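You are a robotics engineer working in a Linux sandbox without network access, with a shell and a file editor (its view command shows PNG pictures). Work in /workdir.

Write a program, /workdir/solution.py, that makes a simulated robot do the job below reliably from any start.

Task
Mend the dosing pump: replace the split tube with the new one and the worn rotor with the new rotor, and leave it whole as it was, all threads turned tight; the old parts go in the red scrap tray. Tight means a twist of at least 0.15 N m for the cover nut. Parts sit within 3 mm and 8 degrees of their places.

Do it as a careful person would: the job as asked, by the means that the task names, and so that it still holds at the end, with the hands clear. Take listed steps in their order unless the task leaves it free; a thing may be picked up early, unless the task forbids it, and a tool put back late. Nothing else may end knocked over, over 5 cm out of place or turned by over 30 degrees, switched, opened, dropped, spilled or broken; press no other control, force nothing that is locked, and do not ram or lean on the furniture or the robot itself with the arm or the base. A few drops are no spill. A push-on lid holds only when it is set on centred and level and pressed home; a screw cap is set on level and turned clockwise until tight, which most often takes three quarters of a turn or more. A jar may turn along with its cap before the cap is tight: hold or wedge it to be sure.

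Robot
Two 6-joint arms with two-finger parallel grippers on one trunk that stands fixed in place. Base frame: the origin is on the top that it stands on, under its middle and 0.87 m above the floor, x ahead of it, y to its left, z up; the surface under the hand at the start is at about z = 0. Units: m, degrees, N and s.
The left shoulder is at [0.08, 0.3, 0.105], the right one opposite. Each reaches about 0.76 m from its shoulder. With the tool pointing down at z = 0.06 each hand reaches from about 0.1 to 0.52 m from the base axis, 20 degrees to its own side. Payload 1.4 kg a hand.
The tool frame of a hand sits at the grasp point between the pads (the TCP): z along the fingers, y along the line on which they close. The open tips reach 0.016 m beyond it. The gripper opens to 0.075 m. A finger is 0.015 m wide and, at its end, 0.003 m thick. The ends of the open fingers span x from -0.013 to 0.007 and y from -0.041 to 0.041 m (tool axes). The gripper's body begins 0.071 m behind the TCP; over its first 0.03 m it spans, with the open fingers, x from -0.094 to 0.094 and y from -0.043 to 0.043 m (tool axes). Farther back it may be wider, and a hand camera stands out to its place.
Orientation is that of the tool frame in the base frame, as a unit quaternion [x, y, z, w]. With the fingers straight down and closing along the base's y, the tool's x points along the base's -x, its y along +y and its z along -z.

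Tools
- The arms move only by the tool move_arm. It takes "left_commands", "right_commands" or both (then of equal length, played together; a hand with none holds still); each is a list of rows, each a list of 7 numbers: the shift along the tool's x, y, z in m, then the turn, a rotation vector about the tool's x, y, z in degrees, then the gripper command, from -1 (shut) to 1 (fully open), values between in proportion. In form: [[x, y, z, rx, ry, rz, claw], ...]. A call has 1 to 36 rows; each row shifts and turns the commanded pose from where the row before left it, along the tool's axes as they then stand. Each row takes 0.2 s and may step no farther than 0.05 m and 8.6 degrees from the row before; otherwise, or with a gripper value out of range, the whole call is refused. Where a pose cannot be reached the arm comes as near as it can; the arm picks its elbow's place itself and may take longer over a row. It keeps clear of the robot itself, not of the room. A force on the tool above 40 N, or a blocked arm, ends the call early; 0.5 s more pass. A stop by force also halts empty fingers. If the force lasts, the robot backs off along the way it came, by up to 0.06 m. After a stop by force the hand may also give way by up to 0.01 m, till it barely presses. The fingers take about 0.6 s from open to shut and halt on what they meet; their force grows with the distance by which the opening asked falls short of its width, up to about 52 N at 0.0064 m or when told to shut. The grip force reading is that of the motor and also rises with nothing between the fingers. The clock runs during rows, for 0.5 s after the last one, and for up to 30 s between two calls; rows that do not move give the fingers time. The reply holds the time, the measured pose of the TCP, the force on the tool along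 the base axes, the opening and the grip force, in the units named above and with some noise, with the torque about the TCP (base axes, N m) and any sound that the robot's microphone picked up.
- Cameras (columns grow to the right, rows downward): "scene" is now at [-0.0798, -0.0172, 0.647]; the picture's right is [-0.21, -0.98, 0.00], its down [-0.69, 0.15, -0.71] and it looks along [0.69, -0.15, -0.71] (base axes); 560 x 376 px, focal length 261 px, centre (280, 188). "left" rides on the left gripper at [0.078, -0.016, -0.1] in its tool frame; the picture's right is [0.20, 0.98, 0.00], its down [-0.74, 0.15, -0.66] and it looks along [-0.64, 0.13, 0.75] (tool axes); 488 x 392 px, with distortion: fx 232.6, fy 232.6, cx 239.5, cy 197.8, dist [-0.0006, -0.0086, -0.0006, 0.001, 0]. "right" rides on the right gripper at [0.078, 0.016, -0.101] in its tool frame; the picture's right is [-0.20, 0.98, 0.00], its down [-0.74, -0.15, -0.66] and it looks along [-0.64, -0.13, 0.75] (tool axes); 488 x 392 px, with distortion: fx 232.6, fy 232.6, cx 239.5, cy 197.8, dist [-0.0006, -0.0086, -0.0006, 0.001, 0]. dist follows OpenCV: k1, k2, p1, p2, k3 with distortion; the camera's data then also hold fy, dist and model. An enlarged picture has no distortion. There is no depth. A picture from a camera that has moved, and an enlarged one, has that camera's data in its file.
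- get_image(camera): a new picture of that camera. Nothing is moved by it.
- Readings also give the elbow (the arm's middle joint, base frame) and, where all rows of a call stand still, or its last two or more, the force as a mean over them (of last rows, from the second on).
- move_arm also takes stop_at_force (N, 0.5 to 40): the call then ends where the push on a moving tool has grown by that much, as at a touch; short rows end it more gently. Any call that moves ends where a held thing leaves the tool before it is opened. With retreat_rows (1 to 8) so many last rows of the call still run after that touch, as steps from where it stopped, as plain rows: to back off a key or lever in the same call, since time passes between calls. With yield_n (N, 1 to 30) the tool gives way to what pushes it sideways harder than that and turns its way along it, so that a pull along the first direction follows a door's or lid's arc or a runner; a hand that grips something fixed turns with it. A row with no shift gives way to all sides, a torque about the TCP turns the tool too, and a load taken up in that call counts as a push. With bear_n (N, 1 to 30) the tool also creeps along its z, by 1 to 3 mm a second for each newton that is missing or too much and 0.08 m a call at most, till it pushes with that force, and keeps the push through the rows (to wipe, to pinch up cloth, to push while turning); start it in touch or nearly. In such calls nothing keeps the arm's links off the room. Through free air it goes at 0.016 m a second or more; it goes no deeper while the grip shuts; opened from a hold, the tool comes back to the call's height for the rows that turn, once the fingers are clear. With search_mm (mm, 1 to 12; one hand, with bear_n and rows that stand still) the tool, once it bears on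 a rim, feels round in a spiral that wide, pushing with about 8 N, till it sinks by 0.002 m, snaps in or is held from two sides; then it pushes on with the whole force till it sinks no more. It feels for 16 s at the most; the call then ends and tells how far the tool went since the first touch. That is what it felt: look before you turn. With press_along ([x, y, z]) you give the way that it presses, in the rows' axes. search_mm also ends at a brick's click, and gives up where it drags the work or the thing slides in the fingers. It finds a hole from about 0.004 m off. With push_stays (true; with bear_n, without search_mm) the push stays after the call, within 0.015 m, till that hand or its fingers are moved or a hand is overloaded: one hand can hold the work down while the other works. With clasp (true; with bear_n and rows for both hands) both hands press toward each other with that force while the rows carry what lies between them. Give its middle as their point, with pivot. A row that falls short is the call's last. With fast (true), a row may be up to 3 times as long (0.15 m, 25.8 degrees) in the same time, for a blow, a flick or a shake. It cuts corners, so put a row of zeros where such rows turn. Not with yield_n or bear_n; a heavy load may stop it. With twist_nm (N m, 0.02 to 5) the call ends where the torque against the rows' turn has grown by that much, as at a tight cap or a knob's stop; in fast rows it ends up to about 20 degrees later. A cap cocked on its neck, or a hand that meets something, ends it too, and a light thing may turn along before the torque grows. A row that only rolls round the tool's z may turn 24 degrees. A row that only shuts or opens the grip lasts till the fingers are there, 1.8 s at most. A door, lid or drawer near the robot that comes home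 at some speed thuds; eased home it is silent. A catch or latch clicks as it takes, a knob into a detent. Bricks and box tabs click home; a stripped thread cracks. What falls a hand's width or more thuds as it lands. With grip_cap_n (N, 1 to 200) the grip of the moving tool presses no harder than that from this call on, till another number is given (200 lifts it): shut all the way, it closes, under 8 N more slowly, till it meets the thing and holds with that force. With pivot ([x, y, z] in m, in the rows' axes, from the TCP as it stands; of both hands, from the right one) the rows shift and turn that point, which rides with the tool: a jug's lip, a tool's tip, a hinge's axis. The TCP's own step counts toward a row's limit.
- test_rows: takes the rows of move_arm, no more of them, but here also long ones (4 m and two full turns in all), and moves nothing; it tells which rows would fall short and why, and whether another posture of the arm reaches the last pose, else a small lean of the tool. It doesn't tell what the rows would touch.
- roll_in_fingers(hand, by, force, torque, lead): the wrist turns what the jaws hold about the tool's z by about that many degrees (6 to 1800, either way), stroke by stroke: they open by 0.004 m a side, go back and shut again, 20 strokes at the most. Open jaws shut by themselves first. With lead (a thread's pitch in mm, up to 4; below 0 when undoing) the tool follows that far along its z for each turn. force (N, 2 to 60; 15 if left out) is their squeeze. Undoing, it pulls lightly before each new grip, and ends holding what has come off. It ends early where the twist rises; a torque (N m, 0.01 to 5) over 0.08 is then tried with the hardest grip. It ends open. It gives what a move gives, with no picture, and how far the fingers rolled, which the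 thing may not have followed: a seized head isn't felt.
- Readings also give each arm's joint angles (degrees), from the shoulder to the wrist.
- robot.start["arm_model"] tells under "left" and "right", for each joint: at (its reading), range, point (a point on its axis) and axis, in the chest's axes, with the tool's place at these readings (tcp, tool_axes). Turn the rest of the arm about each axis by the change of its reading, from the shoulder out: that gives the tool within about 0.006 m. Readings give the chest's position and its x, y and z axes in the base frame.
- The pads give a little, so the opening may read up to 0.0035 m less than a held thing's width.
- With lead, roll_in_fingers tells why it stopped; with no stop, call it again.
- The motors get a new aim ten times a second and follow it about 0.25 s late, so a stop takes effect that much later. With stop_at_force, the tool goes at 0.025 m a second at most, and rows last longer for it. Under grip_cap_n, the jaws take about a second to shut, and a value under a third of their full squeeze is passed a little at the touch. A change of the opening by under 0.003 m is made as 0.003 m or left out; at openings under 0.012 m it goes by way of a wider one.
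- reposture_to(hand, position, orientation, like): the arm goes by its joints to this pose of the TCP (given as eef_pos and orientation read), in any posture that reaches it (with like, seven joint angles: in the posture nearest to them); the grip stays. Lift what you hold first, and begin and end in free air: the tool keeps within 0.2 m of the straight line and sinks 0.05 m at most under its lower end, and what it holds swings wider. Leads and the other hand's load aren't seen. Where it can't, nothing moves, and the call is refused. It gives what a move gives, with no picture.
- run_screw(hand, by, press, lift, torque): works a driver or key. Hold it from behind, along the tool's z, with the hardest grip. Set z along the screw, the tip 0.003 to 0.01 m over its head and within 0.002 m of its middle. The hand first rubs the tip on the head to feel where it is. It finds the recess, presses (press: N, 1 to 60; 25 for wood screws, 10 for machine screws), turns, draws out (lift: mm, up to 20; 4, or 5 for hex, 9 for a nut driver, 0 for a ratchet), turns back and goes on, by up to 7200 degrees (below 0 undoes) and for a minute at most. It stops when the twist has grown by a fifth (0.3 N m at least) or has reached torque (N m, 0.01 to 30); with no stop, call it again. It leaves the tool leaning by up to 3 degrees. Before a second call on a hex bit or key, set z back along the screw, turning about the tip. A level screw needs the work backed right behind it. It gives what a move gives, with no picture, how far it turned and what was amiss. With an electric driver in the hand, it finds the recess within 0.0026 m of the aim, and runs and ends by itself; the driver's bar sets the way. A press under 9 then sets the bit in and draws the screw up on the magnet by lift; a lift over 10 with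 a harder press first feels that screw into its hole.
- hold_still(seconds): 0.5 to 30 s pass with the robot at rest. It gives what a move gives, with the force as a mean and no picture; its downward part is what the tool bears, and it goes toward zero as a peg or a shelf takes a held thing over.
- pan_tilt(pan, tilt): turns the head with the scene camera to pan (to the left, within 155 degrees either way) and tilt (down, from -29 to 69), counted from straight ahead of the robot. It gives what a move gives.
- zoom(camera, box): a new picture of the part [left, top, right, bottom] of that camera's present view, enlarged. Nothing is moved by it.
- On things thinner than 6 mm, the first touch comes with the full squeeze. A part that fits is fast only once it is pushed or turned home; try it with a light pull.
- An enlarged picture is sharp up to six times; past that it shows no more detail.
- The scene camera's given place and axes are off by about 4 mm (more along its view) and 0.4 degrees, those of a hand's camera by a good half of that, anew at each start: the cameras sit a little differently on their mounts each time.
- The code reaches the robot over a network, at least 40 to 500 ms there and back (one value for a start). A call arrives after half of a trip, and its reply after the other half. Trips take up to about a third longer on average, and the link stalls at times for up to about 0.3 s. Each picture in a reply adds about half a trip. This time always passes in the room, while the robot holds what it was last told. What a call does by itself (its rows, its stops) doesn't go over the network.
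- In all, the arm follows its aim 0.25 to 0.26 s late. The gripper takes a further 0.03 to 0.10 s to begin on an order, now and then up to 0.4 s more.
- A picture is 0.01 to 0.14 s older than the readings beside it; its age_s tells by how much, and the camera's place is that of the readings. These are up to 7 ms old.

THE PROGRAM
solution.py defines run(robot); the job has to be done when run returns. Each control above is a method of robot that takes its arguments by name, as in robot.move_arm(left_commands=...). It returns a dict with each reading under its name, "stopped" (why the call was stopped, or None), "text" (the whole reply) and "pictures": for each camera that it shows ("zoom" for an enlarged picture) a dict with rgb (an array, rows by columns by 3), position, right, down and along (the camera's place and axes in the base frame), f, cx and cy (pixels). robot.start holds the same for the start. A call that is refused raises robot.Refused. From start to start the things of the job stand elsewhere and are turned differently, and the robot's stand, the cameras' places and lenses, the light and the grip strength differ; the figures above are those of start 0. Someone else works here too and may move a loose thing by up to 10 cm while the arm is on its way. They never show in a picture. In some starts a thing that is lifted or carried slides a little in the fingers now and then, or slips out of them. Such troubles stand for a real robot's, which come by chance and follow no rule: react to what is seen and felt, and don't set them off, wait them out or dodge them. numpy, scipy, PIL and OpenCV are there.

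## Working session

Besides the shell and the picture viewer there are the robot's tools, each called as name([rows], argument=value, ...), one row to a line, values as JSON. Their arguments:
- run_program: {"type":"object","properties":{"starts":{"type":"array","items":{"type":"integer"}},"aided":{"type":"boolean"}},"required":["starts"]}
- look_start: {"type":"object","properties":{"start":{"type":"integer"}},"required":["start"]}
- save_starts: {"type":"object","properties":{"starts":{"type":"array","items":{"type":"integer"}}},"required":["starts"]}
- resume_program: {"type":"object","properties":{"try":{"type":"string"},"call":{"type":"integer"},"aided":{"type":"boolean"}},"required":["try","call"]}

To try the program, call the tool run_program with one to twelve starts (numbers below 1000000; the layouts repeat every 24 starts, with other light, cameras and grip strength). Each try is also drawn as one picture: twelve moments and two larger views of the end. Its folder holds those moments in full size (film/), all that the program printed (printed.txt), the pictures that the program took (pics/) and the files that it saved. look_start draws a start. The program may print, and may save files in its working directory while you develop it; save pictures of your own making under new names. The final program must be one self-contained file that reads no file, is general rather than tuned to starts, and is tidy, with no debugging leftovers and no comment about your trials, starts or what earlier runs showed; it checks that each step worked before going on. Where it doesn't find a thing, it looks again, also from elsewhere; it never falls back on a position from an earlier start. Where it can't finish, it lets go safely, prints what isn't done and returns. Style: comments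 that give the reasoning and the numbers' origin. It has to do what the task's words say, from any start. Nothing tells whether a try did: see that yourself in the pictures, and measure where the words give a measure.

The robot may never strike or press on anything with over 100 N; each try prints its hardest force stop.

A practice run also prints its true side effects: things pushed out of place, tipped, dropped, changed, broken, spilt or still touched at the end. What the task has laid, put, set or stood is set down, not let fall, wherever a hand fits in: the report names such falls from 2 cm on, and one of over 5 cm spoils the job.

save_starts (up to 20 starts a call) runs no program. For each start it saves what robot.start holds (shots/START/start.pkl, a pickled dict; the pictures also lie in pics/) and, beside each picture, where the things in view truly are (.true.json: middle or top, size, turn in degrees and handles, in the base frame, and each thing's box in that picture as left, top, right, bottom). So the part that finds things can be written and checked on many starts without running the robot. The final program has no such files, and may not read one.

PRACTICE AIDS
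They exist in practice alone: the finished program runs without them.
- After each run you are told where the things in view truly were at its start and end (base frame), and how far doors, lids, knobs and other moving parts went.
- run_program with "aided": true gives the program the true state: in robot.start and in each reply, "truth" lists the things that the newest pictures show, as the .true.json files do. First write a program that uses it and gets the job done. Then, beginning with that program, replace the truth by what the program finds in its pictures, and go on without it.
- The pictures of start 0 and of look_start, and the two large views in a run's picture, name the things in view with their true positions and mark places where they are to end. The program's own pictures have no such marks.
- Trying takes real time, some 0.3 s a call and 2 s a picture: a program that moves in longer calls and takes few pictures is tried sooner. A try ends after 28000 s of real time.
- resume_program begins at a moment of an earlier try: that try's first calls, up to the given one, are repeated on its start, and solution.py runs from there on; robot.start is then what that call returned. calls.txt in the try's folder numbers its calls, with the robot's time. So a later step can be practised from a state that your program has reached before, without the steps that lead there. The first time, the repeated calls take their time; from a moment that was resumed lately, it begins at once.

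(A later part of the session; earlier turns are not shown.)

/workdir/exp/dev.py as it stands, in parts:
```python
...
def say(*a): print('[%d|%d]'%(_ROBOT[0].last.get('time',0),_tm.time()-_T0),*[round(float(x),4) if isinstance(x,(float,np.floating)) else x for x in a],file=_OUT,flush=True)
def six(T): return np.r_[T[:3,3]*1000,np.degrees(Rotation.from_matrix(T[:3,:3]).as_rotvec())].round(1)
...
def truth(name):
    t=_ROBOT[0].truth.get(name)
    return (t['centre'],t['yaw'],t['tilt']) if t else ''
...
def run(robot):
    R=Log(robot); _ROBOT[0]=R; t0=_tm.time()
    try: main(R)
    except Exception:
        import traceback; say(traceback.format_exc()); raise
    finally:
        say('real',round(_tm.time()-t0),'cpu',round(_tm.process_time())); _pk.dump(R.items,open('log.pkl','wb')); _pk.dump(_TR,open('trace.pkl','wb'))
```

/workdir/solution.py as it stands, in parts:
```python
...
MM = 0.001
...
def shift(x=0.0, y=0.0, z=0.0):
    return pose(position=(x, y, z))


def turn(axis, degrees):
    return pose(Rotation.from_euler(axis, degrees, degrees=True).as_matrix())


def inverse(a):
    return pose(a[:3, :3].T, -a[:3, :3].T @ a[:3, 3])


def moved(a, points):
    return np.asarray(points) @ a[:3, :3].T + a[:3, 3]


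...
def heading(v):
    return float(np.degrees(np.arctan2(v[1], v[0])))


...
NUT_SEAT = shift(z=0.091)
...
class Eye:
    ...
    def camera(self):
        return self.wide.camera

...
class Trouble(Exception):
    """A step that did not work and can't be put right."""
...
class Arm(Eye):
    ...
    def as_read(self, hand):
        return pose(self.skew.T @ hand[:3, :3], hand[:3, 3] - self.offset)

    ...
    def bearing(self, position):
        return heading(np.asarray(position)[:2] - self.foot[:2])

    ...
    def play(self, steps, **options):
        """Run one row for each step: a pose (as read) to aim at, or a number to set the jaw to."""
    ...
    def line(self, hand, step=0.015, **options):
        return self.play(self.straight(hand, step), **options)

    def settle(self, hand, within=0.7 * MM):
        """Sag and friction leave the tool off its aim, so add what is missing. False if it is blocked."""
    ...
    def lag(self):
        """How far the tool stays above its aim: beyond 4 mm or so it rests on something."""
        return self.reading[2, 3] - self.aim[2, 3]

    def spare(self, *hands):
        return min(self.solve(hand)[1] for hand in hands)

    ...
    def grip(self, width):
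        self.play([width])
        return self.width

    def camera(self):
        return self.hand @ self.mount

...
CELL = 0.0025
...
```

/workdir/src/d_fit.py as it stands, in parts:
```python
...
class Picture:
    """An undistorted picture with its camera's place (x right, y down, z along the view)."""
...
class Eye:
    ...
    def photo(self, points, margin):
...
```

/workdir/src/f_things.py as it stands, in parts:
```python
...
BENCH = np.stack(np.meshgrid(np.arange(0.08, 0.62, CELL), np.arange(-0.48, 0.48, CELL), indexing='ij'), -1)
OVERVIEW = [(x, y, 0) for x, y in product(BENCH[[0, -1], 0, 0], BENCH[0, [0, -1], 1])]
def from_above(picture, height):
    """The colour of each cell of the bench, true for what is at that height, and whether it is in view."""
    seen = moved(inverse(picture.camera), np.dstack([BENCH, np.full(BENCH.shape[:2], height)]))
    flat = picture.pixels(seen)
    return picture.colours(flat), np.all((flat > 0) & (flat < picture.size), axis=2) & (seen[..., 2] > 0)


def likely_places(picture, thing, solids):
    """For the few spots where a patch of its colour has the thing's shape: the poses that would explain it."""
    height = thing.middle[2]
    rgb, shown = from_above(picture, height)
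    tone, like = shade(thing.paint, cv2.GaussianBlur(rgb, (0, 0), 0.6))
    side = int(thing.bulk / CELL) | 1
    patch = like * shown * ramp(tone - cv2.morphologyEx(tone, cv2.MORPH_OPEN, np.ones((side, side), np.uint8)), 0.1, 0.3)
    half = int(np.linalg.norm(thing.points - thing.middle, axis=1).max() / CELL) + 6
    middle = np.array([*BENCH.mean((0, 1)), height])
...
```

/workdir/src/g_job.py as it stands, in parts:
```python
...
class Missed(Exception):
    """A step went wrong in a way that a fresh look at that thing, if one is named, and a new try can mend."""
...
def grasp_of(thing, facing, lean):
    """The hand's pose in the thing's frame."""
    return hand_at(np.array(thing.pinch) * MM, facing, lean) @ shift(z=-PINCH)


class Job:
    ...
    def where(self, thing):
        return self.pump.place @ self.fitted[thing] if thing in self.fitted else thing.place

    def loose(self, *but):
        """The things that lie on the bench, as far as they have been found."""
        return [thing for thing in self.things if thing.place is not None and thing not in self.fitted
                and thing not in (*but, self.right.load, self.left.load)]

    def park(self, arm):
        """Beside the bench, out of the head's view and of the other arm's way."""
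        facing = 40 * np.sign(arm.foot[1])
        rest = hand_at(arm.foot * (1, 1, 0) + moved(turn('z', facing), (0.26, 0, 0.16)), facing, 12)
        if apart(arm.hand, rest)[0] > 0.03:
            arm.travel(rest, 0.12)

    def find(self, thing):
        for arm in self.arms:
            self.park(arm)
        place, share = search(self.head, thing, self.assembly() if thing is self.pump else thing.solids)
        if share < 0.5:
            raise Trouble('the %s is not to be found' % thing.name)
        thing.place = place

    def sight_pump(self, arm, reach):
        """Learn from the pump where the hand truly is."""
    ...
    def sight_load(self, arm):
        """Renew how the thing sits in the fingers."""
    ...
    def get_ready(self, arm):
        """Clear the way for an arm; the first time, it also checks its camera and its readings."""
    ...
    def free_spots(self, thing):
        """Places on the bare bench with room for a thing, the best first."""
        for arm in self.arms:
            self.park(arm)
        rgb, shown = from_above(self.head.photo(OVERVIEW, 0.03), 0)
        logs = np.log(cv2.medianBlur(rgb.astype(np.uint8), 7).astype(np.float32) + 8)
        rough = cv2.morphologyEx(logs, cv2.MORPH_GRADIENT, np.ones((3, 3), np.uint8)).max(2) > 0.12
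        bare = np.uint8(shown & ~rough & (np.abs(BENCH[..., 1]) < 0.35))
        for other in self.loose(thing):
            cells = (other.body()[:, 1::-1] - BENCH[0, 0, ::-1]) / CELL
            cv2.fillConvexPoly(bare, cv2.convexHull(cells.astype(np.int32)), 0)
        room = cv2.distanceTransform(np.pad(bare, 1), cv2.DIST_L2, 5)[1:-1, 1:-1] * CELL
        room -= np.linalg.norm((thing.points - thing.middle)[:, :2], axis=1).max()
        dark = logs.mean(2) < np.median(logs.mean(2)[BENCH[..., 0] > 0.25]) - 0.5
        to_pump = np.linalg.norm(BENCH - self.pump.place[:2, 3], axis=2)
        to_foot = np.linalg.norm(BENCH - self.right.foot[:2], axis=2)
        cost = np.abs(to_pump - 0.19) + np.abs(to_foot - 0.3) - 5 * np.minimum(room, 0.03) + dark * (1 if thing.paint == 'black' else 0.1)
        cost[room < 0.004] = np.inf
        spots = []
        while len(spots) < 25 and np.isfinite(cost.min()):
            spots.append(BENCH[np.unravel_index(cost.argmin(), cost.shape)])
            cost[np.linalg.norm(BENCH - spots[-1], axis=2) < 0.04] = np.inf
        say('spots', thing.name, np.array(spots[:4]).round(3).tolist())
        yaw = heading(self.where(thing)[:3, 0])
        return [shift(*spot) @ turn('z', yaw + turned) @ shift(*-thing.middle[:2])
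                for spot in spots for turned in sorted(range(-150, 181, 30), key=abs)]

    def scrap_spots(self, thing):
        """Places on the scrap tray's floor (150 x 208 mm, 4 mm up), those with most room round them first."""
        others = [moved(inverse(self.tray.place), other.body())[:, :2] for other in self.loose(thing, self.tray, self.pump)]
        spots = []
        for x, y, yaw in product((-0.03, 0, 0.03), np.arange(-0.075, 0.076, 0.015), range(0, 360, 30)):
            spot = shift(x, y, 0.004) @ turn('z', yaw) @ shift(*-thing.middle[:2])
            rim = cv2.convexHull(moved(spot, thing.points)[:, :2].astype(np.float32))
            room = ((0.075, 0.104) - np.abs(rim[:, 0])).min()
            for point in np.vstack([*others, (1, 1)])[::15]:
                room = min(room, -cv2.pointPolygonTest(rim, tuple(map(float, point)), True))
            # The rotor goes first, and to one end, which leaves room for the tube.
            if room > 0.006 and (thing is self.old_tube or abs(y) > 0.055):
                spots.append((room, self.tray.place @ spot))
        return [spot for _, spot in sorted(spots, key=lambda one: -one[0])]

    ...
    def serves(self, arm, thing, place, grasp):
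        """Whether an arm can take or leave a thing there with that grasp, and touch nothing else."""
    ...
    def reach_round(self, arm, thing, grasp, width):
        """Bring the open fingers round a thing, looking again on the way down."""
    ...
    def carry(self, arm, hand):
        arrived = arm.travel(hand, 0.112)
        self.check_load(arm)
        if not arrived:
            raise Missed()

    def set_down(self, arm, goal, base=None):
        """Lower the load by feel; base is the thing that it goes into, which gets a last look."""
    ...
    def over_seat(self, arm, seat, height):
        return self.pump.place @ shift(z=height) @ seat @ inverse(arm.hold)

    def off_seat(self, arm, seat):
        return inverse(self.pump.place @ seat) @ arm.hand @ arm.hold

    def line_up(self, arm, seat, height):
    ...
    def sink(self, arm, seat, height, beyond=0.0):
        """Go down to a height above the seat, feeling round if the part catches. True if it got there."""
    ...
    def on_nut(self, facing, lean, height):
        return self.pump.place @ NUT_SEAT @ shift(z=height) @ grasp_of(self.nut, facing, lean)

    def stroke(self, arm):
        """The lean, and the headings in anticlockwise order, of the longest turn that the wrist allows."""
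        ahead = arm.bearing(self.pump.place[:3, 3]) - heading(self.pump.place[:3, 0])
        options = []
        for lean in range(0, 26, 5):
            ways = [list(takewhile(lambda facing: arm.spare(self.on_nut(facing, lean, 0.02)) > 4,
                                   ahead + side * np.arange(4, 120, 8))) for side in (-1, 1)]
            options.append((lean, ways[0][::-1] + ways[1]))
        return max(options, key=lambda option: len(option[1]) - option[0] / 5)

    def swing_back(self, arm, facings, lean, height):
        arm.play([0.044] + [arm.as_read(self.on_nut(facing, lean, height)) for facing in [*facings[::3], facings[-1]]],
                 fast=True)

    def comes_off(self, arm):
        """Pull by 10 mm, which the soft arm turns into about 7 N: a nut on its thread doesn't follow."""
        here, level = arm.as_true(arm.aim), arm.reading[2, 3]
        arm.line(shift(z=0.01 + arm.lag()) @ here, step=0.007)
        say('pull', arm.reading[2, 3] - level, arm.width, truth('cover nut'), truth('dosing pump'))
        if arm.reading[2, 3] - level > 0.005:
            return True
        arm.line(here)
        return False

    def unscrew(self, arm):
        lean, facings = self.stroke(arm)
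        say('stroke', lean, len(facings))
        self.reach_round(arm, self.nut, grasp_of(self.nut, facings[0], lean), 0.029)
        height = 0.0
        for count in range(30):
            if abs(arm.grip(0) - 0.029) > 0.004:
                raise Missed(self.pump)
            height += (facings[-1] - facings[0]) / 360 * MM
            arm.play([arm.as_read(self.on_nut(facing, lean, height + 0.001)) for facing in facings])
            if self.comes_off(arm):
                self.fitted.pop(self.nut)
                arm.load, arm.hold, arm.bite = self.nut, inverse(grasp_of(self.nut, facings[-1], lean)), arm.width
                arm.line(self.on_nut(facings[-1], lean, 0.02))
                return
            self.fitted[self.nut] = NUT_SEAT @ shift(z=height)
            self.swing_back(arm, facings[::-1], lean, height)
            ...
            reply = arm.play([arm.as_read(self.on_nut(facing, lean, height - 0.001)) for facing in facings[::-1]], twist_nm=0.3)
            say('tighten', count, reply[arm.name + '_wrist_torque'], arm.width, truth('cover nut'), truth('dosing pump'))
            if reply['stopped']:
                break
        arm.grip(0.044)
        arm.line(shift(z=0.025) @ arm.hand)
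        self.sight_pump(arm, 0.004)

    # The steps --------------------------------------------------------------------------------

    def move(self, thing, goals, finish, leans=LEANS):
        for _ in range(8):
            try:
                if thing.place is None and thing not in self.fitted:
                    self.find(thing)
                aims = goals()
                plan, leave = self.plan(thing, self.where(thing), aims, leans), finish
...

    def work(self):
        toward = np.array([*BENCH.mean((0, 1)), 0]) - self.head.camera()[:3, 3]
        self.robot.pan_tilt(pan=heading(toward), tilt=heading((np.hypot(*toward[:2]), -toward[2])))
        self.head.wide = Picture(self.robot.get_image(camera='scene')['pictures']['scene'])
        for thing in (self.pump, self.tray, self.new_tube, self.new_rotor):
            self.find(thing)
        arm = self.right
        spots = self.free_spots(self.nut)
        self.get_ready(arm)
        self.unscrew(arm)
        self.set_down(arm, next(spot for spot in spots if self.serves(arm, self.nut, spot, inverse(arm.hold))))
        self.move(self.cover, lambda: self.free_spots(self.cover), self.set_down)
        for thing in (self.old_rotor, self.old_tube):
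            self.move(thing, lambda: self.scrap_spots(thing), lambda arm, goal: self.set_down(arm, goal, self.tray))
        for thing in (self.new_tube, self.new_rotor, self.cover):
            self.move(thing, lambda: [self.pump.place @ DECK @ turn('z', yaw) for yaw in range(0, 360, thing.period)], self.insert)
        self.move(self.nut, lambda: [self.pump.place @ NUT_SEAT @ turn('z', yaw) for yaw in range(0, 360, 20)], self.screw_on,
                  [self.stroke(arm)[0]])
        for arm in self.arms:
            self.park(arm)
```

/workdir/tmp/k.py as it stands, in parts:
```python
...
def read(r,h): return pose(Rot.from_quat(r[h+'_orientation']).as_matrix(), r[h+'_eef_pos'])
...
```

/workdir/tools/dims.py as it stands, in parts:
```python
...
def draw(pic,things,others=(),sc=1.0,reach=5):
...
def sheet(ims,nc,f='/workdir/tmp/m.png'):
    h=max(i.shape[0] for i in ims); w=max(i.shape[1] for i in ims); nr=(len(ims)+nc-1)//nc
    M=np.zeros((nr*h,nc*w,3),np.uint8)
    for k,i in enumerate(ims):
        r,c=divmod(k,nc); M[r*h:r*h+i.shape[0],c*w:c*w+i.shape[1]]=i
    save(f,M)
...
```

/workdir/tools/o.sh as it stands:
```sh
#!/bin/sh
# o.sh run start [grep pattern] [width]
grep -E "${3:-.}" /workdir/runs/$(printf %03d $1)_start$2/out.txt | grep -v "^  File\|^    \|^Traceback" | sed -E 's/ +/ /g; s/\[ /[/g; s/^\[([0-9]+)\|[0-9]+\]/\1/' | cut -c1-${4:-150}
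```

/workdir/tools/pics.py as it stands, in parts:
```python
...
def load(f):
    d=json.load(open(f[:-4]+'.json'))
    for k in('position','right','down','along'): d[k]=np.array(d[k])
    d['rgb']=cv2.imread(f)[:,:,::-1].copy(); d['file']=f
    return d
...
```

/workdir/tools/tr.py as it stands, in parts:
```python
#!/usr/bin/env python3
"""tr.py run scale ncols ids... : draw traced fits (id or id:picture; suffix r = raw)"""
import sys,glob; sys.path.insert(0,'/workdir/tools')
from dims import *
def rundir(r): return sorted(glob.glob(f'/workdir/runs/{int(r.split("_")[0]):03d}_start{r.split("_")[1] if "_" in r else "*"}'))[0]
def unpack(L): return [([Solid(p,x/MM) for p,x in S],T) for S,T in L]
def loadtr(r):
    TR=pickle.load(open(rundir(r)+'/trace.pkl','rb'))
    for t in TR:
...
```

View /workdir/tmp/m.png

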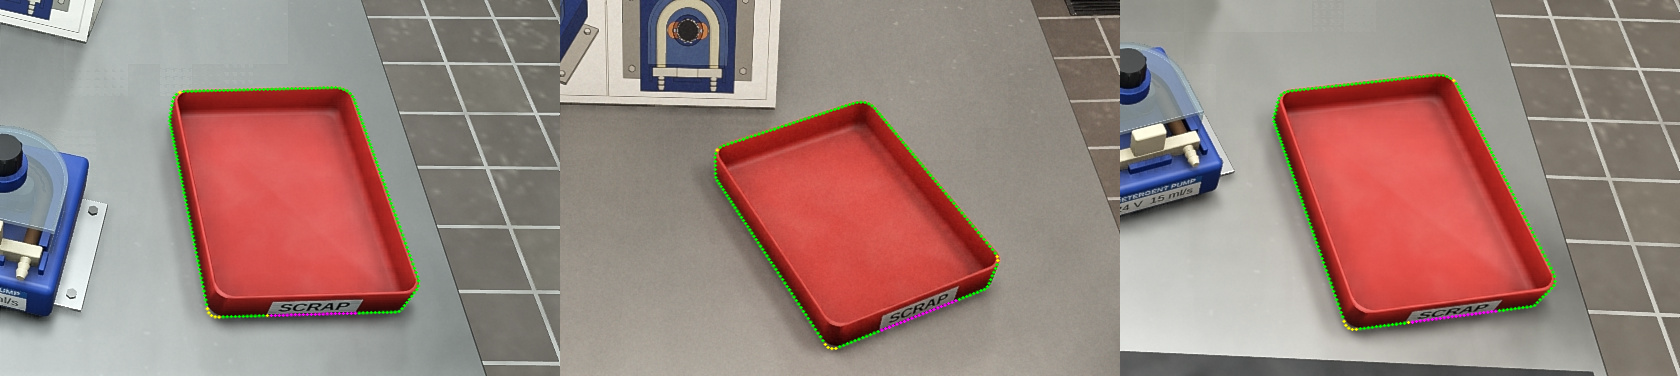

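```bash
cd /workdir && python3 - <<'E'
s=open('src/g_job.py').read()
a=s.index("        rgb, shown = from_above(self.head.photo(OVERVIEW"); b=s.index("        for other in self.loose(thing):\n            cells")
s=s[:a]+"        bare = bare_bench(self.head.photo(OVERVIEW, 0.03))\n"+s[b:]
a=s.index("        dark = logs"); b=s.index("        to_pump =")
s=s[:a]+s[b:]
s=s.replace(" + dark * (1 if thing.paint == 'black' else 0.1)","")
open('src/g_job.py','w').write(s)
s=open('src/f_things.py').read()
s=s.replace("def likely_places(",'''def bare_bench(picture):
    """Cells between the arms' feet that are even in colour, and not the dark board that carries the robot."""
    rgb, shown = from_above(picture, 0)
    logs = np.log(cv2.medianBlur(rgb.astype(np.uint8), 5).astype(np.float32) + 8)
    even = cv2.morphologyEx(logs, cv2.MORPH_GRADIENT, np.ones((3, 3), np.uint8)).max(2) < 0.15
    even &= shown & (np.abs(BENCH[..., 1]) < 0.36)
    light = logs.max(2)
    return np.uint8(even & (light > np.median(light[even & (BENCH[..., 0] > 0.25)]) - 0.4))


def likely_places(''')
open('src/f_things.py','w').write(s)
E
cat > tools/bb.py <<'E'
from tr import *
exec(open('/workdir/src/f_things.py').read())
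ims=[]
for r in sorted(glob.glob('/workdir/runs/01[12]_start*'))[:8]:
    p=Picture(load(sorted(glob.glob(r+'/pics/*zoom.png'))[0])); rgb,sh=from_above(p,0); b=bare_bench(p)
    im=rgb.astype(np.uint8); im[b==0]=im[b==0]*0.5+np.array([90,0,90]); ims.append(im[::-1,::-1].copy())
TR=loadtr('12_8')
for k in(4,8,12,13):
    t=TR[k]; ims.append(draw(Picture(t['pics'][0]),unpack(t['things']),unpack(t['others']),0.55))
sheet(ims,4)
E
cd tools; python3 bb.py
```

```text
(no output)
```

View /workdir/tmp/m.png

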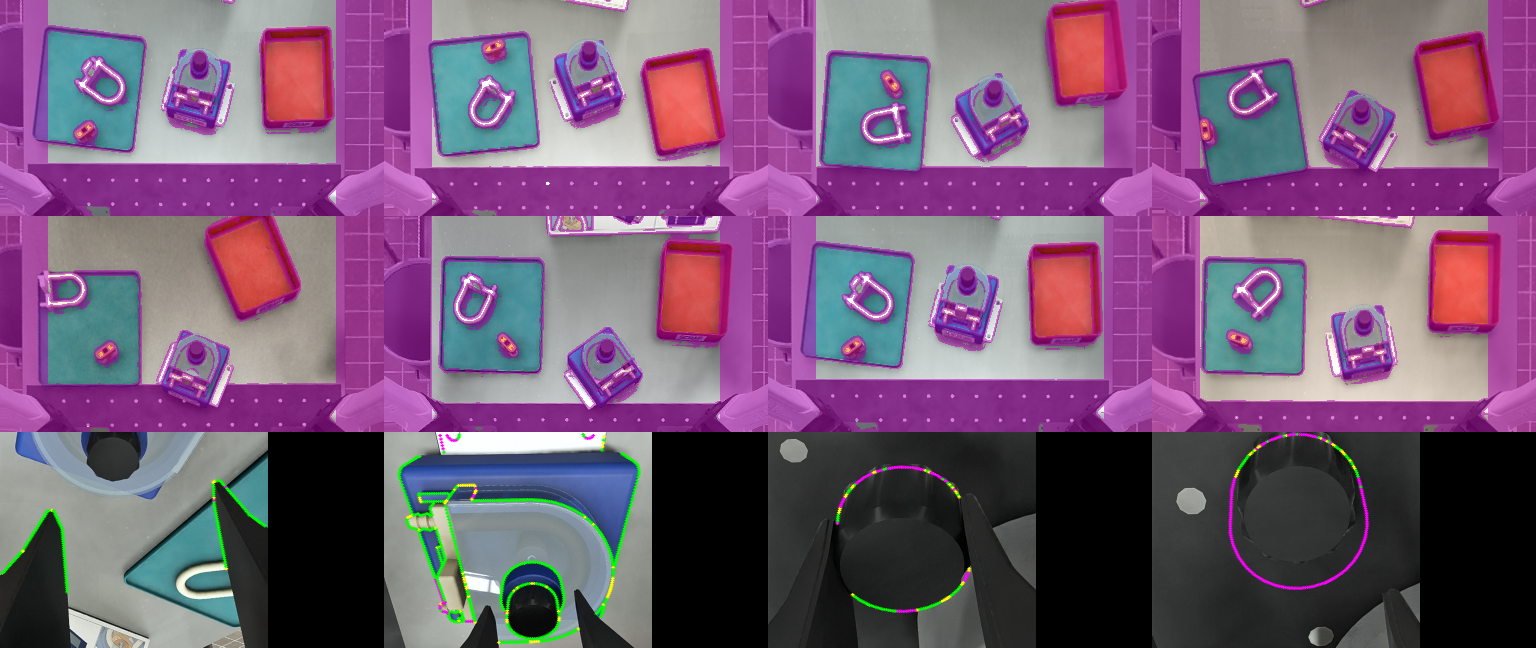

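```bash
cd /workdir && python3 - <<'E'
s=open('src/g_job.py').read()
a=s.index("        room = cv2.distanceTransform"); b=s.index("    def scrap_spots")
s=s[:a]+'''        free = cv2.distanceTransform(np.pad(bare, 1), cv2.DIST_L2, 5)[1:-1, 1:-1] * CELL
        to_pump = np.linalg.norm(BENCH - self.pump.place[:2, 3], axis=2)
        to_foot = np.linalg.norm(BENCH - self.right.foot[:2], axis=2)
        spots = []
        for turned in range(-150, 181, 30):
            lying = turn('z', heading(self.where(thing)[:3, 0]) + turned) @ shift(*-thing.middle[:2])
            shape = np.zeros((61, 61), np.uint8)
            cv2.fillConvexPoly(shape, cv2.convexHull(np.int32(moved(lying, thing.points)[:, 1::-1] / CELL + 30.5)), 1)
            room = cv2.erode(free, shape)
            # 3 cm all round is plenty, and wider stretches are better kept for what comes later.
            cost = np.maximum(6 * (0.03 - room), 0.7 * (room - 0.03)) + abs(turned) / 3000
            cost += np.abs(to_pump - 0.19) / 2 + np.maximum(np.abs(to_foot - 0.3) - 0.08, 0)
            cost[room < 0.008] = np.inf
            for _ in range(12):
                if np.isfinite(cost.min()):
                    spot = BENCH[np.unravel_index(cost.argmin(), cost.shape)]
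                    spots.append((cost.min(), shift(*spot) @ lying))
                    cost[np.linalg.norm(BENCH - spot, axis=2) < 0.04] = np.inf
        return [spot for _, spot in sorted(spots, key=lambda one: one[0])]

'''+s[b:]
a=s.index("    def stroke(self"); b=s.index("    # The steps ----")
s=s[:a]+'''    def stroke(self, arm):
        """The lean, and the headings in anticlockwise order, of the longest turn that the wrist allows.

        The nut stands up to 7 mm above its seat while it turns, and is tried by a pull at the last heading.
        """
        ahead = arm.bearing(self.pump.place[:3, 3]) - heading(self.pump.place[:3, 0])
        options = []
        for lean in range(0, 26, 4):
            back, on = (list(takewhile(lambda facing: arm.spare(self.on_nut(facing, lean, height)) > 2,
                                       ahead + side * np.arange(4, 113, 8))) for side, height in ((-1, 0.008), (1, 0.017)))
            options.append((lean, back[::-1] + on))
        return max(options, key=lambda option: len(option[1]) - option[0] / 5)

    def arc(self, arm, facings, lean, height, every=1):
        return [arm.as_read(self.on_nut(facing, lean, height)) for facing in [*facings[:-1:every], facings[-1]]]

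    def pull(self, arm, last):
        """Steps that lift the aim by 10 mm, which the soft arm turns into about 7 N on a nut that holds."""
        return [last, shift(z=0.005) @ last, shift(z=0.01) @ last]

    def unscrew(self, arm):
        lean, facings = self.stroke(arm)
        say('stroke', lean, len(facings))
        self.reach_round(arm, self.nut, grasp_of(self.nut, facings[len(facings) // 2], lean), 0.029)
        arm.play(self.arc(arm, facings[len(facings) // 2::-1], lean, 0.0))
        height = 0.0
        for count in range(30):
            if count % 3 == 0:
                self.sight_pump(arm, 0.004)
            arm.settle(self.on_nut(facings[0], lean, height), 0.0012)
            level = arm.reading[2, 3]
            height += (facings[-1] - facings[0]) / 360 * MM
            steps = self.arc(arm, facings, lean, height, 2)
            arm.play([0.0, *steps, *self.pull(arm, steps[-1])], fast=True)
            say('pull', arm.reading[2, 3] - level, arm.width, truth('cover nut'), truth('dosing pump'))
            if abs(arm.width - 0.029) > 0.004:
                raise Missed(self.pump)
            if arm.reading[2, 3] - level > 0.006:
                self.nut.place = self.where(self.nut)
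                self.fitted.pop(self.nut)
                arm.load, arm.hold, arm.bite = self.nut, inverse(grasp_of(self.nut, facings[-1], lean)), arm.width
                return
            self.fitted[self.nut] = NUT_SEAT @ shift(z=height)
            arm.play([steps[-1], 0.044, *self.arc(arm, facings[::-1], lean, height, 3)], fast=True)
        raise Trouble('the nut does not come off')

    def screw_on(self, arm, goal):
        lean, facings = self.stroke(arm)
        seats = [NUT_SEAT @ turn('z', facing - heading(inverse(arm.hold)[:3, 1]) + 90) for facing in facings[::-1]]
        for _ in range(4):
            self.carry(arm, self.over_seat(arm, seats[0], 0.016))
            self.line_up(arm, seats[0], 0.015)
            self.sink(arm, seats[0], 0.006, 0.005)
            self.sight_pump(arm, 0.004)
            self.sight_load(arm)
            say('on stud', six(self.off_seat(arm, seats[0])), truth('cover nut'))
            arm.play([arm.as_read(self.over_seat(arm, seat, 0.001)) for seat in seats], twist_nm=0.3)
            say('turned', six(self.off_seat(arm, seats[-1])), arm.reply[arm.name + '_wrist_torque'], truth('cover nut'))
            level = arm.reading[2, 3]
            arm.play(self.pull(arm, shift(z=arm.lag()) @ arm.aim))
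            say('pull', arm.reading[2, 3] - level, arm.width, truth('cover nut'), truth('dosing pump'))
            if arm.reading[2, 3] - level < 0.004:
                break
        else:
            raise Trouble('the nut does not catch its thread')
        arm.load, height = None, 0.006
        arm.line(self.on_nut(facings[0], lean, height))
        for count in range(30):
            self.fitted[self.nut] = NUT_SEAT @ shift(z=height)
            arm.play([0.044, *self.arc(arm, facings, lean, height, 3)], fast=True)
            if count % 3 == 0:
                self.sight_pump(arm, 0.004)
            arm.settle(self.on_nut(facings[-1], lean, height), 0.0012)
            arm.grip(0)
            height = max(0.0, height - (facings[-1] - facings[0]) / 360 * MM)
            reply = arm.play(self.arc(arm, facings[::-1], lean, height - 0.001), twist_nm=0.3)
            say('tighten', count, reply[arm.name + '_wrist_torque'], arm.width, truth('cover nut'), truth('dosing pump'))
            if reply['stopped']:
                break
        arm.grip(0.044)
        arm.line(shift(z=0.025) @ arm.hand)
        self.sight_pump(arm, 0.004)

'''+s[b:]
a=s.index("    def work(self)")
s=s[:a]+'''    def survey(self):
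        toward = np.array([*BENCH.mean((0, 1)), 0]) - self.head.camera()[:3, 3]
        self.robot.pan_tilt(pan=heading(toward), tilt=heading((np.hypot(*toward[:2]), -toward[2])))
        self.head.wide = Picture(self.robot.get_image(camera='scene')['pictures']['scene'])
        for thing in (self.pump, self.tray, self.new_tube, self.new_rotor):
            self.find(thing)

    def take_nut_off(self):
        arm, spots = self.right, self.free_spots(self.nut)
        self.get_ready(arm)
        self.unscrew(arm)
        self.set_down(arm, next(spot for spot in spots if self.serves(arm, self.nut, spot, inverse(arm.hold))))

    def put_aside(self, thing):
        self.move(thing, lambda: self.free_spots(thing), self.set_down)

    def scrap(self, thing):
        self.move(thing, lambda: self.scrap_spots(thing), lambda arm, goal: self.set_down(arm, goal, self.tray))

    def seats(self, thing):
        return [self.pump.place @ thing.seat @ turn('z', yaw) for yaw in range(0, 360, thing.period)]

    def put_in(self, thing):
        self.move(thing, lambda: self.seats(thing), self.insert)

    def put_nut_on(self):
        self.move(self.nut, lambda: self.seats(self.nut), self.screw_on, [self.stroke(self.right)[0]])

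    def steps(self):
        return [('look over the bench', self.survey),
                ('take the nut off', self.take_nut_off),
                ('take the cover off', lambda: self.put_aside(self.cover)),
                ('scrap the worn rotor', lambda: self.scrap(self.old_rotor)),
                ('scrap the split tube', lambda: self.scrap(self.old_tube)),
                ('fit the new tube', lambda: self.put_in(self.new_tube)),
                ('fit the new rotor', lambda: self.put_in(self.new_rotor)),
                ('put the cover on', lambda: self.put_in(self.cover)),
                ('put the nut on and tighten it', self.put_nut_on)]
'''
open('src/g_job.py','w').write(s)
E
cat > exp/main.py <<'E'
def _state(J):
    d=dict(things={t.name:t.place for t in J.things},fitted={t.name:s for t,s in J.fitted.items()},ready=[a.name for a in J.ready],
           arms={a.name:{k:getattr(a,k) for k in('mount','offset','skew','jaw','aim','reading','angles','width')} for a in J.arms},head=J.head.wide.camera)
    st={k:v for k,v in J.robot.start.items() if k!='truth'}
    st['pictures']={k:{a:(b if a!='rgb' else b.shape) for a,b in v.items()} for k,v in st['pictures'].items()}
    d['start']=st; d['truth']=J.robot.truth; d['calls']=len(J.robot.items)-1+(RESUME['calls'] if RESUME else 0)
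    return d
def main(R):
    first=0
    if RESUME:
        st=dict(RESUME['start']); st['pictures']={k:{a:(b if a!='rgb' else np.zeros(b,np.uint8)) for a,b in v.items()} for k,v in st['pictures'].items()}
        R.start=st; R.truth.update(RESUME['truth'])
    J=Job(R)
    if RESUME:
        by={t.name:t for t in J.things}; first=RESUME['step']
        for n,p in RESUME['things'].items(): by[n].place=p
        J.fitted={by[n]:s for n,s in RESUME['fitted'].items()}; J.ready={a for a in J.arms if a.name in RESUME['ready']}
        for a in J.arms: a.__dict__.update(RESUME['arms'][a.name])
        J.head.wide.camera=RESUME['head']
    for k,(name,step) in enumerate(J.steps()):
        if k<first: continue
        d=_state(J); d['step']=k; _pk.dump(d,open('state%d.pkl'%k,'wb')); say('=== STEP',k,name,'after call',d['calls'])
        step()
    for a in J.arms: J.park(a)
    say('END',*[(n,truth(n)) for n in('dosing pump','new tube','new rotor','pump cover','cover nut')])
E
cat > tools/mk.sh <<'E'
#!/bin/sh
# mk.sh [RUN_START step] : dev build, optionally resuming at a step
cd /workdir
if [ -n "$1" ]; then python3 - "$1" "$2" > tmp/resume.py <<'P'
import sys,glob,base64,pickle
r,s=sys.argv[1].split('_'); d=f'/workdir/runs/{int(r):03d}_start{s}'; b=open(f'{d}/state{sys.argv[2]}.pkl','rb').read()
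print('import base64; RESUME=_pk.loads(base64.b64decode(%r))'%base64.b64encode(b)); print('try',d.split('/')[-1],'call',pickle.loads(b)['calls'],file=sys.stderr)
P
else echo "RESUME=None" > tmp/resume.py; fi
cat src/[a-z]_*.py exp/dev.py tmp/resume.py ${MAIN:-exp/main.py} > solution.py; python3 -c "import ast;ast.parse(open('solution.py').read())"
E
sed -i "s/import traceback; say(traceback.format_exc()); raise/import traceback; say('CRASH',' < '.join('%s:%d'%(f.name,f.lineno) for f in traceback.extract_tb(sys.exc_info()[2])[::-1]),repr(sys.exc_info()[1]))/" exp/dev.py
tools/mk.sh
```

```text
(no output)
```

run_program(starts=[8,1], aided=true)

```text
start 8: the program ran to its end; ended at 601 s after 430 calls; force stops 0; side effects: pump knob is still touched; picture: runs/013_start8/film.png
truly, at the start (base frame, m): dosing pump middle [0.279, -0.047, 0.051], turned -79.0 degrees; new tube middle [0.417, 0.203, 0.021], turned -135.0 degrees; new rotor middle [0.291, 0.249, 0.016], turned -109.0 degrees; pump cover middle [0.289, -0.045, 0.069], turned -79.0 degrees; cover nut middle [0.285, -0.046, 0.1], turned -79.0 degrees; split tube middle [0.269, -0.049, 0.063], turned -79.0 degrees; worn rotor middle [0.285, -0.046, 0.058], turned -79.0 degrees; red scrap tray top [0.432, -0.296, 0.004], turned -91.0 degrees; scrap tray middle [0.432, -0.296, 0.016], turned -91.0 degrees; spares tray middle [0.358, 0.22, 0.006], turned -91.0 degrees; pump leaflet middle [0.7, 0.027, 0.133], turned -96.0 degrees
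truly, at the end (base frame, m): dosing pump middle [0.282, -0.043, 0.052], turned -81.0 degrees; new tube middle [0.272, -0.045, 0.063], turned -81.0 degrees; new rotor middle [0.288, -0.042, 0.059], turned 99.0 degrees; pump cover middle [0.293, -0.042, 0.069], turned -82.0 degrees; cover nut middle [0.288, -0.042, 0.102], turned -97.0 degrees; split tube middle [0.415, -0.296, 0.021], turned 178.0 degrees; worn rotor middle [0.49, -0.297, 0.016], turned 89.0 degrees; red scrap tray top [0.432, -0.296, 0.004], turned -91.0 degrees; spares tray middle [0.358, 0.22, 0.006], turned -91.0 degrees; scrap tray middle [0.432, -0.296, 0.016], turned -91.0 degrees; pump leaflet middle [0.7, 0.027, 0.133], turned -96.0 degrees

start 1: the program ran to its end; ended at 290 s after 191 calls; force stops 0; side effects: none; picture: runs/013_start1/film.png
truly, at the start (base frame, m): dosing pump middle [0.364, -0.018, 0.051], turned -105.0 degrees; new tube middle [0.391, 0.214, 0.021], turned 144.0 degrees; new rotor middle [0.268, 0.255, 0.016], turned -53.0 degrees; pump cover middle [0.374, -0.02, 0.069], turned -105.0 degrees; cover nut middle [0.37, -0.019, 0.1], turned -105.0 degrees; split tube middle [0.354, -0.015, 0.063], turned -105.0 degrees; worn rotor middle [0.37, -0.019, 0.058], turned -105.0 degrees; red scrap tray top [0.399, -0.257, 0.004], turned -88.0 degrees; scrap tray middle [0.399, -0.257, 0.016], turned -88.0 degrees; spares tray middle [0.381, 0.252, 0.006], turned -97.0 degrees; pump leaflet middle [0.753, 0.066, 0.133], turned -108.0 degrees
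truly, at the end (base frame, m): dosing pump middle [0.364, -0.018, 0.051], turned -105.0 degrees; new tube middle [0.391, 0.214, 0.021], turned 144.0 degrees; new rotor middle [0.268, 0.255, 0.016], turned -53.0 degrees; pump cover middle [0.532, -0.111, 0.023], turned -105.0 degrees; cover nut middle [0.249, -0.159, 0.009], turned 39.0 degrees; split tube middle [0.388, -0.262, 0.021], turned -178.0 degrees; worn rotor middle [0.458, -0.253, 0.016], turned 92.0 degrees; red scrap tray top [0.399, -0.257, 0.004], turned -88.0 degrees; spares tray middle [0.381, 0.252, 0.006], turned -97.0 degrees; scrap tray middle [0.399, -0.257, 0.016], turned -88.0 degrees
```

```bash
cd /workdir; tools/o.sh 13 8 | sed -n '/STEP 5/,$p' | cut -c1-170; tools/o.sh 13 1 | tail -12
```

```text
246 === STEP 5 fit the new tube after call 158
246 plan new tube left 90 18 [288.7 -43.8 45.6 0.2 0.1 -78.8]
256 #32 calibrate 0.96 [1.4 -1.6 0.1]
256 #33 pump 0.92 [1.2 -3.8 4.5 -0.4 -0.4 -5.7]
261 #34 sight new tube 0.97 [-2.4 0.2 -3.4 -0. 1.2 1.6]
264 #35 sight new tube 0.93 [2.3 0.8 -0.7 -0.3 0.3 -0.2]
267 #36 sight new tube 0.88 [-0.9 -1.1 0.7 -0. 0. 0.2]
273 lifted new tube -0.0008 0.0251 ([0.416, 0.203, 0.063], -135.0, 1)
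276 #37 pump 0.89 [-5.2 -3.9 -0.5 -0.1 1.3 0.4]
276 #38 load new tube 0.68 [-0.1 -0. -0.3 0. -0.1 0.2]
276 line up 0.062 [2. 3.6 66.4 0.3 -1.4 -0.1]
281 #39 pump 0.86 [-0.3 -0.4 0.3 -0.2 -0. 0.1]
281 #40 load new tube 0.68 [-0. -0. 0. -0. 0. 0.]
281 line up 0.062 [0. 0.2 61.2 0.1 0.4 -0.1]
288 sink 0.016 [-0.2 0. 16.7 0. 0.1 0.3] 0.0007 [-0.5 -1. -0.9]
288 #41 pump 0.79 [-0. 0.4 -0.1 -0.1 0.1 0. ]
288 #42 load new tube 0.9 [-0. -0.1 0. -0. 0. 0. ]
288 line up 0.016 [-0.3 -0.6 16.8 0.2 0. 0.4]
294 sink 0.0 [1. -0.2 7.3 0.1 -1. -0. ] 0.0131 [1.1 -1. 5.2]
304 sink 0.0 [0.9 -0.2 -0.1 -0.2 -0.2 -0.5] 0.006 [0.9 -1.4 4.2]
304 #43 pump 0.87 [0.2 0.5 0.2 0.3 -0.1 0.2]
304 #44 load new tube 0.83 [-0.1 0. -0. -0. 0. 0. ]
304 pressed [0.7 -0.4 -0.4 -0.5 0. -0.7]
309 #45 pump 0.89 [-0.2 -0.2 -0.1 -0.2 0. -0.3]
309 fitted new tube ([0.267, -0.049, 0.063], -80.0, 0) ([0.277, -0.047, 0.051], -80.0, 0)
309 === STEP 6 fit the new rotor after call 210
309 plan new rotor left 0 12 [288.7 -43.8 45.6 0.2 0.1 -78.8]
315 #46 sight new rotor 0.89 [-6.7 2. -2.2 0.5 0.3 0.9]
319 #47 sight new rotor 0.84 [0.9 0.4 -0.3 0.1 -0.1 0.1]
323 #48 sight new rotor 0.82 [-0.4 0. 0.1 -0. 0.1 -0.1]
326 lifted new rotor -0.0015 0.0193 ([0.291, 0.25, 0.059], -109.0, 0)
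333 #49 pump 0.96 [8.4 3.7 0.1 0.3 -2. -0.4]
333 #50 load new rotor 0.85 [-0.1 -0. 0.6 0.2 0.5 0.2]
333 line up 0.061 [-4.4 -3.4 62.9 -0.2 2.8 0.5]
338 #51 pump 0.93 [-1.3 2.8 -0.5 0.3 0. 0.4]
338 #52 load new rotor 0.84 [-0. -0. -0. -0. 0.1 0. ]
338 line up 0.061 [1.5 -0.5 63.4 -0.3 -0.1 -0.2]
342 #53 pump 0.92 [1. -1.6 0.3 -0.1 -0.1 -0.3]
342 #54 load new rotor 0.83 [-0. -0. 0. 0. -0. -0.]
342 line up 0.061 [-0.5 0.5 61.8 0.1 -0.1 0.2]
349 sink 0.025 [-0.9 0.4 23.1 -0.2 0.4 0.2] -0.0018 [2.2 -3.2 1. ]
349 #55 pump 0.91 [1. 0.7 1.1 0. 0.1 0.1]
349 #56 load new rotor 0.86 [-0. 0. -0. -0. 0. -0.]
349 line up 0.025 [-2. -0.2 22. -0.3 0.4 0. ]
353 #57 pump 0.89 [-0.4 -0.9 -1.2 0. 0. 0. ]
353 #58 load new rotor 0.87 [-0. -0. 0.1 0.1 -0.1 -0.1]
353 line up 0.025 [-0.1 1. 27.1 0.1 0.2 0.3]
357 #59 pump 0.88 [0.4 -1.2 0.3 -0.1 0. -0.3]
357 #60 load new rotor 0.86 [0. 0. -0. -0. -0. 0.]
357 line up 0.025 [0.2 1.3 25.8 0.3 -0. 0.3]
361 #61 pump 0.89 [0.1 -0.1 -0. -0.1 -0. 0. ]
361 #62 load new rotor 0.85 [-0. 0. -0. -0. 0. 0.]
361 line up 0.025 [-0.4 0.2 24.8 0.1 0. -0.2]
364 sink 0.0 [-0.1 -0.7 0.2 0.3 -0.4 -0.3] 0.0062 [0.6 -1.4 3.1]
364 #63 pump 0.89 [-0.1 -0.3 -0.2 0.1 0.3 -0. ]
364 #64 load new rotor 0.72 [-0.1 0. 0.1 0.1 0. 0. ]
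364 pressed [-0.4 -0.3 0.5 0.3 -0.7 -0.2]
369 #65 pump 0.9 [-0.2 1. -0.1 0. -0.5 0.1]
369 fitted new rotor ([0.283, -0.046, 0.058], 100.0, 0) ([0.277, -0.047, 0.051], -80.0, 0)
369 === STEP 7 put the cover on after call 275
369 plan pump cover right 90 12 [288.7 -43.8 45.6 0.2 0.1 -78.8]
380 #66 sight pump cover 0.89 [2. -1.8 -2.7 -0.3 -0.1 -0.2]
384 #67 sight pump cover 0.86 [0.9 -0.7 0.2 0.3 -0.1 -0.2]
386 #68 sight pump cover 0.87 [-0.5 -0.7 0.1 0.2 0.1 0.1]
390 lifted pump cover -0.0037 0.0368 ([0.457, -0.138, 0.064], -110.0, 0)
392 #69 pump 0.84 [1.2 -1.1 -2.8 -0.3 0.3 -0.4]
392 #70 load pump cover 0.83 [0.1 -0.1 0.4 0.3 -0.1 0.2]
392 line up 0.062 [-1.3 1.5 69.4 0.6 -0.5 0.4]
397 #71 pump 0.82 [-0.2 -0.8 -0.7 -0.1 -0.1 0.1]
397 #72 load pump cover 0.86 [-0. 0. 0. 0. -0. 0.]
397 line up 0.062 [-0.3 0.8 63.1 0.1 0.2 -0.3]
403 sink 0.033 [-0.8 0.3 33.2 -0.1 0. 0.1] 0.0002 [1. 0.3 0.1]
403 #73 pump 0.8 [-0.2 -0.9 0.1 -0. 0.1 -0.1]
403 #74 load pump cover 0.86 [-0. -0. 0. -0. 0.1 0.1]
403 line up 0.033 [-0.8 1.2 33.1 -0.1 0. 0.3]
407 sink 0.016 [-1. 0.1 17.4 0. 0.2 -0.2] 0.0014 [-0.4 -1. -0.1]
407 #75 pump 0.82 [-0.4 -0.1 0.3 0.1 -0.1 -0.1]
407 #76 load pump cover 0.87 [0. 0. -0. -0. 0.2 0.2]
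407 line up 0.016 [-0.4 0.3 17.1 -0.1 0.5 0. ]
412 sink 0.0 [0.3 0.1 -0. 0.1 0.1 -0.4] 0.006 [0. 0.3 4.8]
412 #77 pump 0.84 [0.1 0.2 -0.1 0.3 -0. 0.1]
412 #78 load pump cover 0.84 [-0. -0.1 0. -0. -0.2 -0.2]
412 pressed [0.1 0.1 0.1 -0.2 -0.1 -0.7]
416 #79 pump 0.88 [0.6 0.7 0.2 -0.2 0.1 -0.1]
416 fitted pump cover ([0.288, -0.045, 0.069], -81.0, 0) ([0.277, -0.047, 0.051], -80.0, 0)
416 === STEP 8 put the nut on and tighten it after call 320
416 plan cover nut right 0 0 [288.7 -44. 90.6 0.2 0.1 -68.8]
424 #80 sight cover nut 0.65 [-5.8 -9.3 -0.3 -0.1 0. -0.1]
427 #81 sight cover nut 0.69 [-0.6 0.2 -1.9 -0.4 0. -1.1]
430 #82 sight cover nut 0.9 [1.8 0.4 -0.5 -0.3 -0. 0.2]
436 lifted cover nut -0.0019 0.0281 ([0.265, -0.236, 0.052], 102.0, 0)
447 #83 pump 0.84 [-2.5 1.6 -0.2 -0. 0.5 0.5]
447 #84 load cover nut 0.0 [-0.1 -0.1 0.1 0. -0. 0. ]
447 line up 0.015 [0.5 2.1 16.4 0.5 0.3 -0.3]
451 #85 pump 0.81 [-0.1 0.1 0.1 -0. -0. -0.1]
451 #86 load cover nut 0.0 [-0.2 -0.2 0.3 -0. -0. 0. ]
451 line up 0.015 [-0.4 0.1 14.3 0.2 0. -0. ]
456 sink 0.006 [-0.5 -0.5 3.8 -0.2 0.2 0.1] 0.0028 [1.3 2.9 2.8]
456 #87 pump 0.85 [0.1 0.4 -0. 0.4 -0.2 -0.1]
456 #88 load cover nut 0.0 [-0.7 -0.5 1. 0. -0. 0. ]
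456 on stud [-0.7 -0.3 3.6 -0.2 -0.2 0.2] ([0.283, -0.045, 0.106], 8.0, 0)
464 turned [-3.8 -3.3 3.3 -0.7 0.5 1.3] [0.04, -0.04, 0.04] ([0.283, -0.045, 0.105], 155.0, 0)
465 pull 0.0008 0.0279 ([0.284, -0.045, 0.106], 155.0, 1) ([0.277, -0.046, 0.051], -80.0, 1)
470 #89 pump 0.8 [-0.3 -1. -0.1 -0.1 -0. 0.3]
481 tighten 0 [0.04, -0.23, 0.04] 0.0279 ([0.283, -0.045, 0.105], -60.0, 0) ([0.277, -0.047, 0.051], -80.0, 0)
492 tighten 1 [0.19, -0.36, 0.06] 0.0279 ([0.283, -0.045, 0.104], 86.0, 0) ([0.277, -0.047, 0.051], -80.0, 0)
503 tighten 2 [0.14, -0.58, 0.08] 0.0279 ([0.283, -0.045, 0.104], -130.0, 0) ([0.277, -0.047, 0.051], -80.0, 0)
506 #90 pump 0.72 [0.3 -0.1 -0.1 -0.9 -0.6 0. ]
516 tighten 3 [0.32, 0.01, 0.02] 0.0279 ([0.283, -0.045, 0.103], 13.0, 0) ([0.277, -0.047, 0.051], -80.0, 0)
527 tighten 4 [0.38, -0.37, 0.06] 0.0279 ([0.283, -0.045, 0.102], 157.0, 0) ([0.277, -0.047, 0.051], -80.0, 0)
539 tighten 5 [0.46, -0.44, 0.04] 0.0279 ([0.283, -0.045, 0.102], -58.0, 0) ([0.277, -0.047, 0.051], -80.0, 0)
542 #91 pump 0.0 [-0.3 10.3 14.5 -0. -0. -0. ]
542 MISSED dosing pump 1125
549 #92 search dosing pump 1 0.8 ([0.281, -0.044, 0.051], -80) ([0.277, -0.047, 0.051], -80.0, 0)
549 plan cover nut right 20 0 [287. -43.4 91. 0.3 0.3 -79.9]
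557 #93 pump 0.0 [-2.2 0.6 8.7 0.6 1.3 1.4]
557 MISSED dosing pump 929
562 #94 search dosing pump 1 0.81 ([0.281, -0.044, 0.051], -80) ([0.277, -0.047, 0.051], -80.0, 0)
562 plan cover nut right 20 0 [287. -43.4 91. 0.3 0.3 -79.9]
569 #95 pump 0.89 [-5.7 1.3 16.8 1.1 0.3 0.4]
572 #96 pump 0.0 [-10.7 23.8 35.8 -0. -0. -0. ]
572 MISSED dosing pump 935
577 #97 search dosing pump 1 0.81 ([0.281, -0.044, 0.051], -80) ([0.277, -0.047, 0.051], -80.0, 0)
577 plan cover nut left 140 0 [287. -43.4 91. 0.3 0.3 -79.9]
585 #98 pump 0.82 [-1.6 -7.1 -0.7 -0.9 0.8 1.3]
589 #99 pump 0.76 [-0.2 -0.2 -0.1 -0.4 0.1 -0. ]
592 #100 pump 0.78 [0.1 0.7 0.2 0. -0.3 0.1]
597 lifted cover nut -0.0141 0.0286 ([0.284, -0.045, 0.102], -58.0, 1)
600 call 430 move_arm left hand out of reach, approached as far as the arm can: row 1 (row 1: joint 4 at its end (1 is at the shoulder); short by 0.00
600 MISSED None 1104
600 CRASH move:1162 < put_nut_on:1193 < main:1268 < run:1240 Trouble('missed with a load')
600 real 710 cpu 52
276 #32 sight scrap tray 0.98 [-4.9 -3.1 -12.5 0.4 -0.6 -0.5]
280 down 0.0 0.0046 [0.6 -0.9 3.5]
281 down 0.006 0.0105 [0.5 0.4 8. ]
285 #33 sight split tube 0.72 [1.2 -0. -1.3 -0.2 -1.3 -0. ]
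285 set split tube [0. 0.3 3.7 -0.1 -1. -0.1] ([0.388, -0.262, 0.021], -178.0, 0)
285 === STEP 5 fit the new tube after call 189
289 plan new tube left 90 24 [377.7 -16.8 46. 0.1 -0.1 -105.1]
289 plan new tube left 90 18 [377.7 -16.8 46. 0.1 -0.1 -105.1]
289 plan new tube left 0 24 [377.7 -16.8 46. 0.1 -0.1 -105.1]
289 plan new tube left 0 24 [377.7 -16.8 46. 0.1 -0.1 -105.1]
289 CRASH move:1150 < put_in:1190 < <lambda>:1201 < main:1268 < run:1240 Trouble('the new tube is out of reach')
289 real 373 cpu 33
```

```bash
cd /workdir/tools && python3 tr.py 13_8 0.8 4 80 82 84 88 90 91 93 96
```

```text
(no output)
```

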